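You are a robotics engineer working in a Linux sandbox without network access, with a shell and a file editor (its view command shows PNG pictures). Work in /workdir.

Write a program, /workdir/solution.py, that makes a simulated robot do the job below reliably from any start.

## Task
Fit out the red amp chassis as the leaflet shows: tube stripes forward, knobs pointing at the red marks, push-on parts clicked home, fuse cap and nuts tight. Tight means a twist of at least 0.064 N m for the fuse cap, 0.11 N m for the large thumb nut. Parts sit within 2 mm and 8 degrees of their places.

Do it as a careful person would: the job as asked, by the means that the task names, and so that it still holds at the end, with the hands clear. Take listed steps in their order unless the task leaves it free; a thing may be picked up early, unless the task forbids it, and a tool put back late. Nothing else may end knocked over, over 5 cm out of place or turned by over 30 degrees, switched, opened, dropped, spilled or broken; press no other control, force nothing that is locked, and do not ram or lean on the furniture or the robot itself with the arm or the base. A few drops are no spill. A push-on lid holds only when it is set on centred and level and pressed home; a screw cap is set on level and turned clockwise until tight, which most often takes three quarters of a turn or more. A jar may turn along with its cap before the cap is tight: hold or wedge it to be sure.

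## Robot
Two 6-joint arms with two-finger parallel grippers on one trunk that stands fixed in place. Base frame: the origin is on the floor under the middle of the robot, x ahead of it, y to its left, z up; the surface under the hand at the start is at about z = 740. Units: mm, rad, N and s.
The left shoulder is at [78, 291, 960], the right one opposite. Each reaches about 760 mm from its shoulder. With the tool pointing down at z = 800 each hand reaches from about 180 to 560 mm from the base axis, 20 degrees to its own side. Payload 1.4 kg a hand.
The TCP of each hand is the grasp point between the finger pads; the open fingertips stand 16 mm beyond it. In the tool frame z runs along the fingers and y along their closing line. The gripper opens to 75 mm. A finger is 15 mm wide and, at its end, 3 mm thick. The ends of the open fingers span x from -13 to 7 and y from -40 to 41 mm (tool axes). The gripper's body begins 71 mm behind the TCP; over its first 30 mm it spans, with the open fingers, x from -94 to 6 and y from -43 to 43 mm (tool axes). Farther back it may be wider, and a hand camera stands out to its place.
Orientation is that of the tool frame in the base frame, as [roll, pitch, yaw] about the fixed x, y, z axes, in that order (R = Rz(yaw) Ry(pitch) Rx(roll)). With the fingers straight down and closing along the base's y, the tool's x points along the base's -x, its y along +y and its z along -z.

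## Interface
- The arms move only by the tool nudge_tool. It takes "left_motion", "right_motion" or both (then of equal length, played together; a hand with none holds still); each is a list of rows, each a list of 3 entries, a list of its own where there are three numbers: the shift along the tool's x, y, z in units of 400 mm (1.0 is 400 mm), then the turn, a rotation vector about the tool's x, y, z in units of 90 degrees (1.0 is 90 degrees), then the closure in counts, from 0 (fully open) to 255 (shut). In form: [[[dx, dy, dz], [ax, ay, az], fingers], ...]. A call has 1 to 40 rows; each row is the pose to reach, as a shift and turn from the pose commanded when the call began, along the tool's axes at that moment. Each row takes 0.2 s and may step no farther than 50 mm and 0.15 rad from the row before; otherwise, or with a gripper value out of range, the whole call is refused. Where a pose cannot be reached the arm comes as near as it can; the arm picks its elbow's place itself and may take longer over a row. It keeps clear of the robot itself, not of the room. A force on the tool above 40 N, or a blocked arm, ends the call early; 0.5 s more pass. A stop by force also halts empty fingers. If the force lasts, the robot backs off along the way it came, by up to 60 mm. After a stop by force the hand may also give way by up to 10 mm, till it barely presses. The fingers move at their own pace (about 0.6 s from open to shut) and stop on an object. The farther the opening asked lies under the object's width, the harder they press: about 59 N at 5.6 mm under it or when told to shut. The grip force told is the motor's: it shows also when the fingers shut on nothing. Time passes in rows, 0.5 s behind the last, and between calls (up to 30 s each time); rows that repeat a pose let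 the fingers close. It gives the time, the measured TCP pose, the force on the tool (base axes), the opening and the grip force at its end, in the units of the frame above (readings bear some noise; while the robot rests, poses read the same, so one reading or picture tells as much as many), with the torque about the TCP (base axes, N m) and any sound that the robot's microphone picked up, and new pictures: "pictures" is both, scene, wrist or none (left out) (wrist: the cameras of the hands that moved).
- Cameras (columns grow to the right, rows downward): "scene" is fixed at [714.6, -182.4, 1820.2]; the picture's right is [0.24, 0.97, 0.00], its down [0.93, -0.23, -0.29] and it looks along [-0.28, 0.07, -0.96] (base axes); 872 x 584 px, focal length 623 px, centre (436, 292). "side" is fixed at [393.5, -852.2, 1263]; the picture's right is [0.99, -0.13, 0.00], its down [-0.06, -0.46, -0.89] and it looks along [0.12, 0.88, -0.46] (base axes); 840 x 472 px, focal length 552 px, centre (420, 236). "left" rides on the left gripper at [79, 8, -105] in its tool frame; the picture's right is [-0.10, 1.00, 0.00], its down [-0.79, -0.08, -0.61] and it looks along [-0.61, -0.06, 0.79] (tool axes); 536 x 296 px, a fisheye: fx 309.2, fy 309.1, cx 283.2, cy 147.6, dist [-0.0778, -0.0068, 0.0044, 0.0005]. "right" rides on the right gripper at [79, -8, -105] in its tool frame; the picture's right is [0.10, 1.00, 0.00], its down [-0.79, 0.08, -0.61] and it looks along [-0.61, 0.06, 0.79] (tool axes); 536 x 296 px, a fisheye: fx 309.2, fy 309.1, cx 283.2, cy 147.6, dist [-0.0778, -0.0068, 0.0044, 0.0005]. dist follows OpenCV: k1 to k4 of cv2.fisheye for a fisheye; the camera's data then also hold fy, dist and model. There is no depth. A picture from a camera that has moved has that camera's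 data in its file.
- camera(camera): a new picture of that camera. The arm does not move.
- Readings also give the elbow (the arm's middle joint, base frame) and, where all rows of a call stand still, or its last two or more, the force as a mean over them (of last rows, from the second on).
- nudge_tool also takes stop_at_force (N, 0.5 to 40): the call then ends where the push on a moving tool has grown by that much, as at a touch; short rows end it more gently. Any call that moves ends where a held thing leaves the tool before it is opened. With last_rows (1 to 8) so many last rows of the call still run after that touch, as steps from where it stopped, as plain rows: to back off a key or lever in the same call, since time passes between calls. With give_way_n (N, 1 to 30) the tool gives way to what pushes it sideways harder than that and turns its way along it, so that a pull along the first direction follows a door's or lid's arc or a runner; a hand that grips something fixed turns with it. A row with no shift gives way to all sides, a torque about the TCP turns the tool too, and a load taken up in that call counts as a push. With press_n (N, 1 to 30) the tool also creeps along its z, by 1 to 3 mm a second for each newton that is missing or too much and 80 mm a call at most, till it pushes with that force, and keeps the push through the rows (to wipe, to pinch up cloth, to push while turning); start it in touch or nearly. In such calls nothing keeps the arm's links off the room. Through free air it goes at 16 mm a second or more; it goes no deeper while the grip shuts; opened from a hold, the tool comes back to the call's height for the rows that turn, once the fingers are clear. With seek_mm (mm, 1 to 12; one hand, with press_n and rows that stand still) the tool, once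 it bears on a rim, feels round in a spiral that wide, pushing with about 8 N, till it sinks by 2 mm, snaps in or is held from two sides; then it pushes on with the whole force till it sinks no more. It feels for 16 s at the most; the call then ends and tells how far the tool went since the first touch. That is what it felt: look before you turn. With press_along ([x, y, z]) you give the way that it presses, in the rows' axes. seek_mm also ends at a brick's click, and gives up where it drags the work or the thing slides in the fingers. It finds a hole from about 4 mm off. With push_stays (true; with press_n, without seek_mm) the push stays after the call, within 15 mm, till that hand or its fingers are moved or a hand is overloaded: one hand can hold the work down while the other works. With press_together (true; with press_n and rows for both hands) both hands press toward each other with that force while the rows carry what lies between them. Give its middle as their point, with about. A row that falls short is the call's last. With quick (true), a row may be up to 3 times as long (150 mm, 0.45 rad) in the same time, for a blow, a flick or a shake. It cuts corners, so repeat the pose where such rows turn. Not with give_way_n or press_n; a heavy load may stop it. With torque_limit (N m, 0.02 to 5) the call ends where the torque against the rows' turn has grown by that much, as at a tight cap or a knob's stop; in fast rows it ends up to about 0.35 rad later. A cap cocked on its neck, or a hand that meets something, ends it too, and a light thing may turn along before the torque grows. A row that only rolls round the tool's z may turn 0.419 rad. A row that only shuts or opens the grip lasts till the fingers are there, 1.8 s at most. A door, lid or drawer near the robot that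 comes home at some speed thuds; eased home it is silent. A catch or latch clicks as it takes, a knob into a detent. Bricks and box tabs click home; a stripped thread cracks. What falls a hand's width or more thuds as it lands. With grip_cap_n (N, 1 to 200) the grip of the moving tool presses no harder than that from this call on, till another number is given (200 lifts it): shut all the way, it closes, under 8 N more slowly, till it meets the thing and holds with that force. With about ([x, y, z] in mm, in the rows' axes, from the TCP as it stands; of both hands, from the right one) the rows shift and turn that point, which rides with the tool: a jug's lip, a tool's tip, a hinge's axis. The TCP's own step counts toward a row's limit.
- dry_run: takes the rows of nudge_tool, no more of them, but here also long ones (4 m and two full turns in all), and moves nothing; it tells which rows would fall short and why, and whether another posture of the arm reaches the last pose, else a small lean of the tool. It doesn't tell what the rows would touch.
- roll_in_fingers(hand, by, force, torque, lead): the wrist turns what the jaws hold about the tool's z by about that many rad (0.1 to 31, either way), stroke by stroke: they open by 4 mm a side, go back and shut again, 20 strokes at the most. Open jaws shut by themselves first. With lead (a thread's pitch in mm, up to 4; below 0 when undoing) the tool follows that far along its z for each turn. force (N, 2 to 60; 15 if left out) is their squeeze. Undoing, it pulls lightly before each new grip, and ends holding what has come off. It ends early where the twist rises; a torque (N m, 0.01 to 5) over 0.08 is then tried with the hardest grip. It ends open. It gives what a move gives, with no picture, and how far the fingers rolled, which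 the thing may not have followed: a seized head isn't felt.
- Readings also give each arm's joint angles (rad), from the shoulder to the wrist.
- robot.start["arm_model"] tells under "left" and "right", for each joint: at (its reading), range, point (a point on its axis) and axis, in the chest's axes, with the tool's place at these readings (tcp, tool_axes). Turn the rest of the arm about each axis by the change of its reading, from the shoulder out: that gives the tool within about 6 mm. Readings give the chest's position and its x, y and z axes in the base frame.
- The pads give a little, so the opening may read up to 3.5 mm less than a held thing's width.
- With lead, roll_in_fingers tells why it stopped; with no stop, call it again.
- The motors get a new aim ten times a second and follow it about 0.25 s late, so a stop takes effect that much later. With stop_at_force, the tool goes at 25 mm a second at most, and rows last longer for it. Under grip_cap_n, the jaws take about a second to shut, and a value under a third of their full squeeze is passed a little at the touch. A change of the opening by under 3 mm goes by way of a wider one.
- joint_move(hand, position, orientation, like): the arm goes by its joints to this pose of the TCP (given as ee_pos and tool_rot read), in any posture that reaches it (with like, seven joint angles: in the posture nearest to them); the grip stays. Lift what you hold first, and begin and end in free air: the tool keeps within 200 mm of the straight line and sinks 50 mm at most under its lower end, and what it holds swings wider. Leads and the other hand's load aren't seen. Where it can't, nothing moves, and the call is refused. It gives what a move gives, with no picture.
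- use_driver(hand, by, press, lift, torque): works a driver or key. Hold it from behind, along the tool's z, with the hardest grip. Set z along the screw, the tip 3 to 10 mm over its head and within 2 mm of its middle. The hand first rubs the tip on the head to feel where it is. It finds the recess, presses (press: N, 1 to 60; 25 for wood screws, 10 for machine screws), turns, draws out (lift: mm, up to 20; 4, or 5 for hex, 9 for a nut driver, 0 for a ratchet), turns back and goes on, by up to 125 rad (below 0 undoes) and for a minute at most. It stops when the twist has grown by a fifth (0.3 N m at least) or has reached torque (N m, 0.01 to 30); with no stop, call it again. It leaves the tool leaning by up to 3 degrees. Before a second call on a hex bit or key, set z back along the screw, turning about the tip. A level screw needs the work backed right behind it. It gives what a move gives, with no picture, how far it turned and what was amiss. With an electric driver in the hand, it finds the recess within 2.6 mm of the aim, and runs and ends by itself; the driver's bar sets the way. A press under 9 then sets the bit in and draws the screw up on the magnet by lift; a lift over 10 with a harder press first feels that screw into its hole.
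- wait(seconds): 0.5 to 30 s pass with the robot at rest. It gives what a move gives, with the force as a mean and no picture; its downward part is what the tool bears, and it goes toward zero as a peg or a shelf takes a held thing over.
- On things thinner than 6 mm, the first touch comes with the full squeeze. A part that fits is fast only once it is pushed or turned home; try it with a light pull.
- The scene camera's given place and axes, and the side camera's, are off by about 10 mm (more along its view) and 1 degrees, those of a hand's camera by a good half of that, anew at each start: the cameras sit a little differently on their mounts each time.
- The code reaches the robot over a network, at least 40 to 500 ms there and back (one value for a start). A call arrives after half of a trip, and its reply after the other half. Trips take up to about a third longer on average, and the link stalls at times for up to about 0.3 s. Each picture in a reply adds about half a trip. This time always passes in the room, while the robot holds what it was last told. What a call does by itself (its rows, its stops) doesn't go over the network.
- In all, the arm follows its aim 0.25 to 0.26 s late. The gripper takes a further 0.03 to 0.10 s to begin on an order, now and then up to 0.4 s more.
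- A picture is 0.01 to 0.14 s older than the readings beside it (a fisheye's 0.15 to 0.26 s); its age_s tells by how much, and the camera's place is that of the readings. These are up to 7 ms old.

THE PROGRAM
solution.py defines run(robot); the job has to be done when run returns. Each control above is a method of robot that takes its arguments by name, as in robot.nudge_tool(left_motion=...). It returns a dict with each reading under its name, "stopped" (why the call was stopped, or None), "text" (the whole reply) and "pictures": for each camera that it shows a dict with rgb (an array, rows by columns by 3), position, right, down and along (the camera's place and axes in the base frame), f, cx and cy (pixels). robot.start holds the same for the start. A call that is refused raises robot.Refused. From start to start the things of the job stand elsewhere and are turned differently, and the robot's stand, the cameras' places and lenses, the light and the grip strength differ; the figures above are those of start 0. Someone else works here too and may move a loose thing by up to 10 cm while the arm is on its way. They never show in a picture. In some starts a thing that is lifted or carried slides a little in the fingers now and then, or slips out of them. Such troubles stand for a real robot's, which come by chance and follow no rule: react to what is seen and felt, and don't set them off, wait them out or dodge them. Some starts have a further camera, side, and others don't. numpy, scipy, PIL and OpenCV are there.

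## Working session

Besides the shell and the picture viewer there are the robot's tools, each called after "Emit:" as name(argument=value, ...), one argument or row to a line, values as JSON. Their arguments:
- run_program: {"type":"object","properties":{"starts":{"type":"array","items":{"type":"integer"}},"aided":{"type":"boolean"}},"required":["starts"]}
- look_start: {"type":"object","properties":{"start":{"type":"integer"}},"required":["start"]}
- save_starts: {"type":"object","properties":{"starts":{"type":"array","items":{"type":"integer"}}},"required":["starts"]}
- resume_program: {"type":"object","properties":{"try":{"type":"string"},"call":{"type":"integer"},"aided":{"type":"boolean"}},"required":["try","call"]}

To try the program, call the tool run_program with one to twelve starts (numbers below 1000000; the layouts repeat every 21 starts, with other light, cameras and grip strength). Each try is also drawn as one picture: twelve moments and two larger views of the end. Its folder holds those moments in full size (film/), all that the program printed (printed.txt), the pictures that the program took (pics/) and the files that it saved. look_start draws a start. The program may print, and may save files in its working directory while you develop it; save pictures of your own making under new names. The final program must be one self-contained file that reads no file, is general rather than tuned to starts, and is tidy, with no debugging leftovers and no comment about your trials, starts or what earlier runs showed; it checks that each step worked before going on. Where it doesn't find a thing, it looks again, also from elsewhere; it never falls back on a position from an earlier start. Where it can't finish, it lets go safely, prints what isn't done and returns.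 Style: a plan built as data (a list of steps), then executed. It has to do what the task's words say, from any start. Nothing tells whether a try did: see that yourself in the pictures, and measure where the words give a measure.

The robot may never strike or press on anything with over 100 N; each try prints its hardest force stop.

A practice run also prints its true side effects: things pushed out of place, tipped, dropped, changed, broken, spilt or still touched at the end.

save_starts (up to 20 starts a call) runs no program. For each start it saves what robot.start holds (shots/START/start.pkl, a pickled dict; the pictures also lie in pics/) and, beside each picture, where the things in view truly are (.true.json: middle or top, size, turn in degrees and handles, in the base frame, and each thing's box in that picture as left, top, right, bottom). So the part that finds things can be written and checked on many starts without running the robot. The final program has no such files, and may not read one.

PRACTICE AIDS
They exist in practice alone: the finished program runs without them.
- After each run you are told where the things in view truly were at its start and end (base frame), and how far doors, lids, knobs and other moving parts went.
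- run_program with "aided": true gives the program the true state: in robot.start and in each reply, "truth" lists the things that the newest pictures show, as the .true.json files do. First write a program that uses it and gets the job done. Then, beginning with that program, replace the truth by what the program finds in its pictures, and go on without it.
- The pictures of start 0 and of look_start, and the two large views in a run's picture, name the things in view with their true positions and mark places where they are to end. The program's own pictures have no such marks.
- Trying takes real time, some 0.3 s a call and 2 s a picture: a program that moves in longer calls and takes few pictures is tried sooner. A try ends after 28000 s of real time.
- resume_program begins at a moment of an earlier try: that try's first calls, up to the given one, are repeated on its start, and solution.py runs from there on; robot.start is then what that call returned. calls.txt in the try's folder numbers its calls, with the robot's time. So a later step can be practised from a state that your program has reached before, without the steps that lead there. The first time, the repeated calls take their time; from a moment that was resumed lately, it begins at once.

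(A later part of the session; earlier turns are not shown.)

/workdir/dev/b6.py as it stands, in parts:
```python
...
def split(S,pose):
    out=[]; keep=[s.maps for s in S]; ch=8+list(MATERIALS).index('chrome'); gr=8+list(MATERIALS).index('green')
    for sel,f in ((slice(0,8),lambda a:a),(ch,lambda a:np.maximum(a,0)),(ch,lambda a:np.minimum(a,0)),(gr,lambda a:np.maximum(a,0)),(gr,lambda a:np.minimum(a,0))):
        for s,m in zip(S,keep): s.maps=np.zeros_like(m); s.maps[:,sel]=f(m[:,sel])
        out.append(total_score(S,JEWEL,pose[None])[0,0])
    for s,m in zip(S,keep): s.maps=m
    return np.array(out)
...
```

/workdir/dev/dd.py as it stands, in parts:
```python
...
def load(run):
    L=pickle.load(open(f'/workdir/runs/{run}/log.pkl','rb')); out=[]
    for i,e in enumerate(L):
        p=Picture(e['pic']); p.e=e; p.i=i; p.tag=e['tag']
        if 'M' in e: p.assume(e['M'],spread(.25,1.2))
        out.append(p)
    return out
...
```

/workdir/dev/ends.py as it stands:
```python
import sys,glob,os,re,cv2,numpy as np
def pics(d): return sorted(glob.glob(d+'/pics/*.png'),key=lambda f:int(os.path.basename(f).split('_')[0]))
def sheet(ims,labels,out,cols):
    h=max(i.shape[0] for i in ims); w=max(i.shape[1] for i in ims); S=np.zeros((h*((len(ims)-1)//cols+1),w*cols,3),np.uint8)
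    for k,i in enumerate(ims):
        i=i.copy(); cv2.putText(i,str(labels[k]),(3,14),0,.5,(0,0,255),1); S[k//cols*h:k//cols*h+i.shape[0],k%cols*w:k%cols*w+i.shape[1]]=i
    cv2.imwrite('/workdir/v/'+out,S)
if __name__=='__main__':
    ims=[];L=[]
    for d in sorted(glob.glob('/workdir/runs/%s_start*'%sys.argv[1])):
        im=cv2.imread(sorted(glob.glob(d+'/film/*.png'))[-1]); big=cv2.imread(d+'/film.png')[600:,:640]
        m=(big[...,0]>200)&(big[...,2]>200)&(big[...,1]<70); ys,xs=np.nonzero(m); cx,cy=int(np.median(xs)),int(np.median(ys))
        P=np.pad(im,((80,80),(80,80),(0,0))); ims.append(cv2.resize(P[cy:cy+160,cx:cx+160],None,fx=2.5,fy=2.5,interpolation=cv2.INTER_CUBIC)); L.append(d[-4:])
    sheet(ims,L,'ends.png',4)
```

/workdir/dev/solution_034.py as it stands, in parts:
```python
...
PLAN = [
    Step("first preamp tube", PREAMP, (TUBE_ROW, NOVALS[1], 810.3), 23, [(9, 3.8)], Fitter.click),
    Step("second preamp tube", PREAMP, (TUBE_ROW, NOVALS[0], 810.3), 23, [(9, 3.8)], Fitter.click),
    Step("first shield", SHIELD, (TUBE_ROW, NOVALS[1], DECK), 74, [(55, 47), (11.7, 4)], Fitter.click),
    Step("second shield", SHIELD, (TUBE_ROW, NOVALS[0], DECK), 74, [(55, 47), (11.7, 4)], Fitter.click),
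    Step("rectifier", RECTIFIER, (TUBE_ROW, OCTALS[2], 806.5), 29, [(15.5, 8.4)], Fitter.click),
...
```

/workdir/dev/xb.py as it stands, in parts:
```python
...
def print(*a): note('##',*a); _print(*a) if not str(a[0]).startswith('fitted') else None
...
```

View /workdir/v/fz.png

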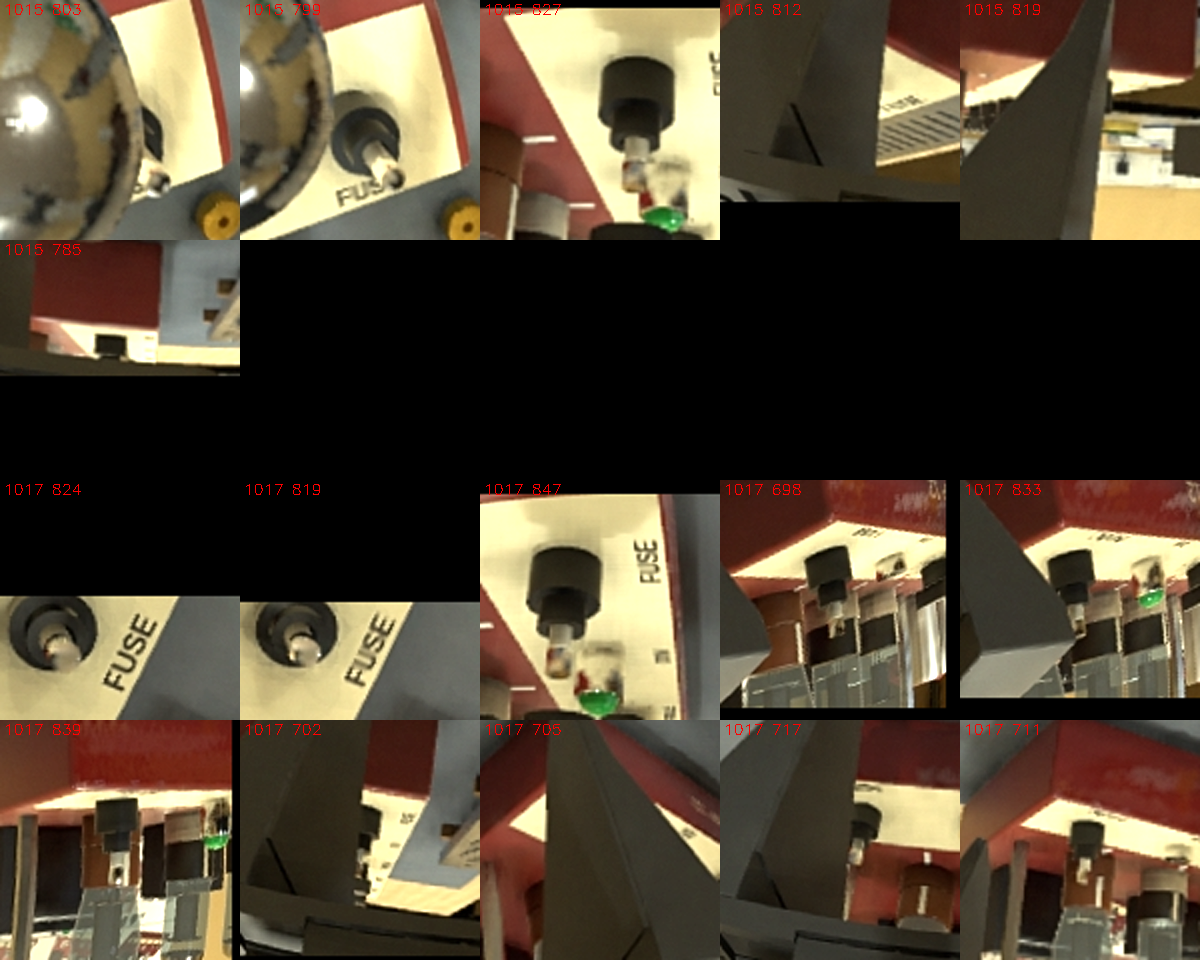

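```bash
cd /workdir; cp dev/solution_034.py solution.py; python3 -c "import solution; print(len(solution.PLAN), solution.PLAN[10].fasten)"; grep -c -i "truth\|INJECT\|SUBSETS\|CAP_S\|open(\|pickle\|imwrite" solution.py; diff dev/solution_033.py solution.py | grep -c '^[<>]'; rm -rf __pycache__
cat > dev/fz3.py <<'EOF'
import json,cv2,numpy as np,os,glob
from ends import pics,sheet
ims=[];L=[]
for n,(x,y) in {1011:(400,165),1013:(400,183)}.items():
    P=np.array([x,y,835.]);row=[]
    for f in pics('/workdir/runs/033_start%d'%n):
        k=int(os.path.basename(f).split('_')[0])
        if 'scene' in f or not 70<k<260: continue
        j=json.load(open(f[:-3]+'json'));v=np.array([j['right'],j['down'],j['along']])@(P-j['position'])
        r=np.hypot(*v[:2]);t=np.arctan2(r,v[2]);t*=1-.078*t*t;u=j['cx']+309*t*v[0]/r;w=j['cy']+309*t*v[1]/r
        if 30<u<506 and 25<w<200 and np.linalg.norm(v)<260: row.append((f,int(u),int(w)))
    row=row[:10]
    for f,u,w in row:
        im=np.pad(cv2.imread(f),((80,80),(80,80),(0,0)))[w:w+160,u:u+160]; ims.append(cv2.convertScaleAbs(cv2.resize(im,(240,240),interpolation=cv2.INTER_CUBIC),alpha=1.3));L.append('%d %s'%(n,os.path.basename(f)[:3]))
    for _ in range(10-len(row)): ims.append(np.zeros((240,240,3),np.uint8));L.append('')
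sheet(ims,L,'fz.png',5)
EOF
cd dev; python3 fz3.py
```

```text
16 <function Fitter.leave_standing at 0x7f5e1baec0e0>
0
16
```

View /workdir/v/fz.png

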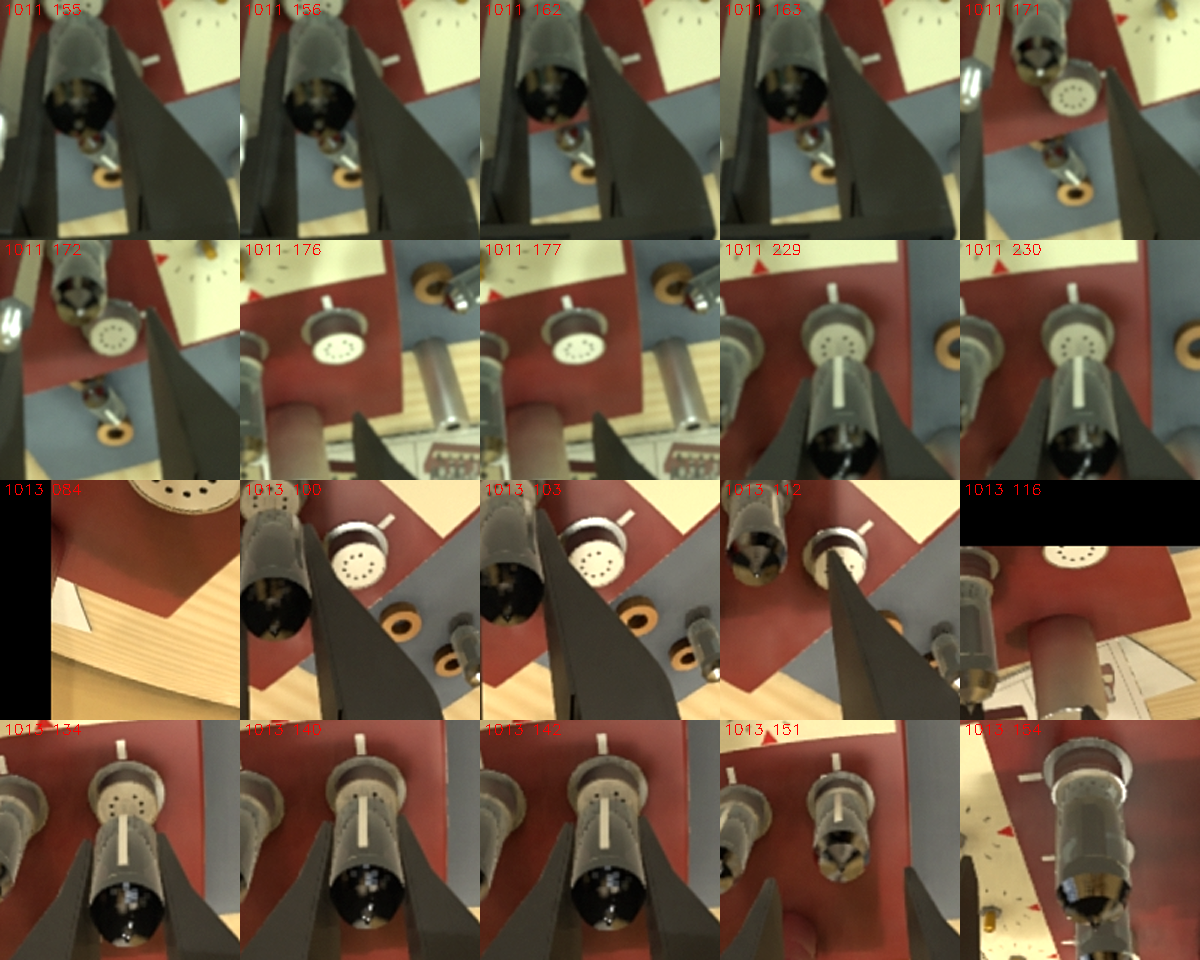

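```bash
cd /workdir/dev; sed -i 's/{1011:(400,165),1013:(400,183)}/{1011:(400,165)}/; s/70<k<260/232<k<300/' fz3.py; python3 fz3.py; cmp solution_034.py ../solution.py && echo final in place
```

```text
final in place
```

View /workdir/v/fz.png

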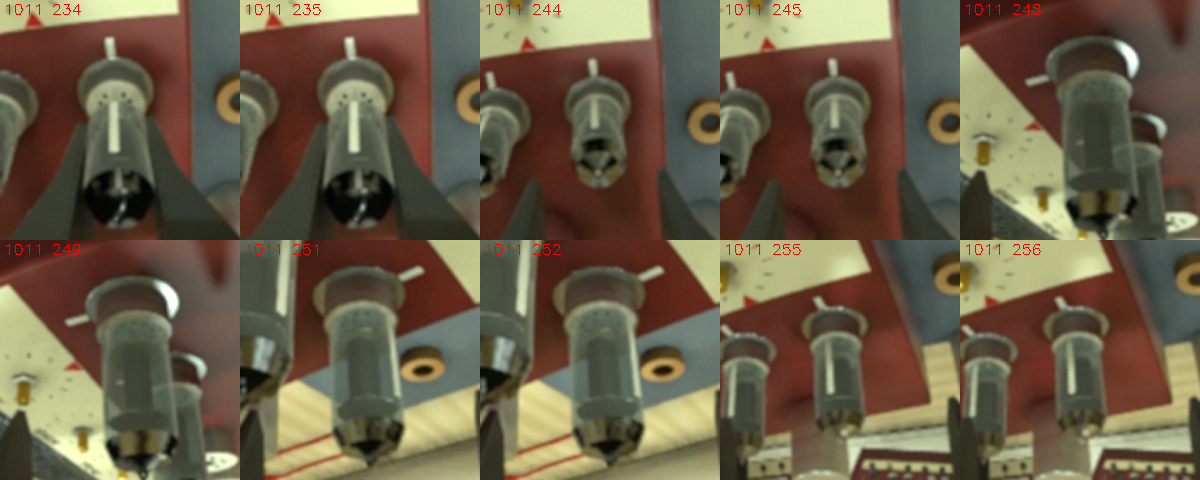

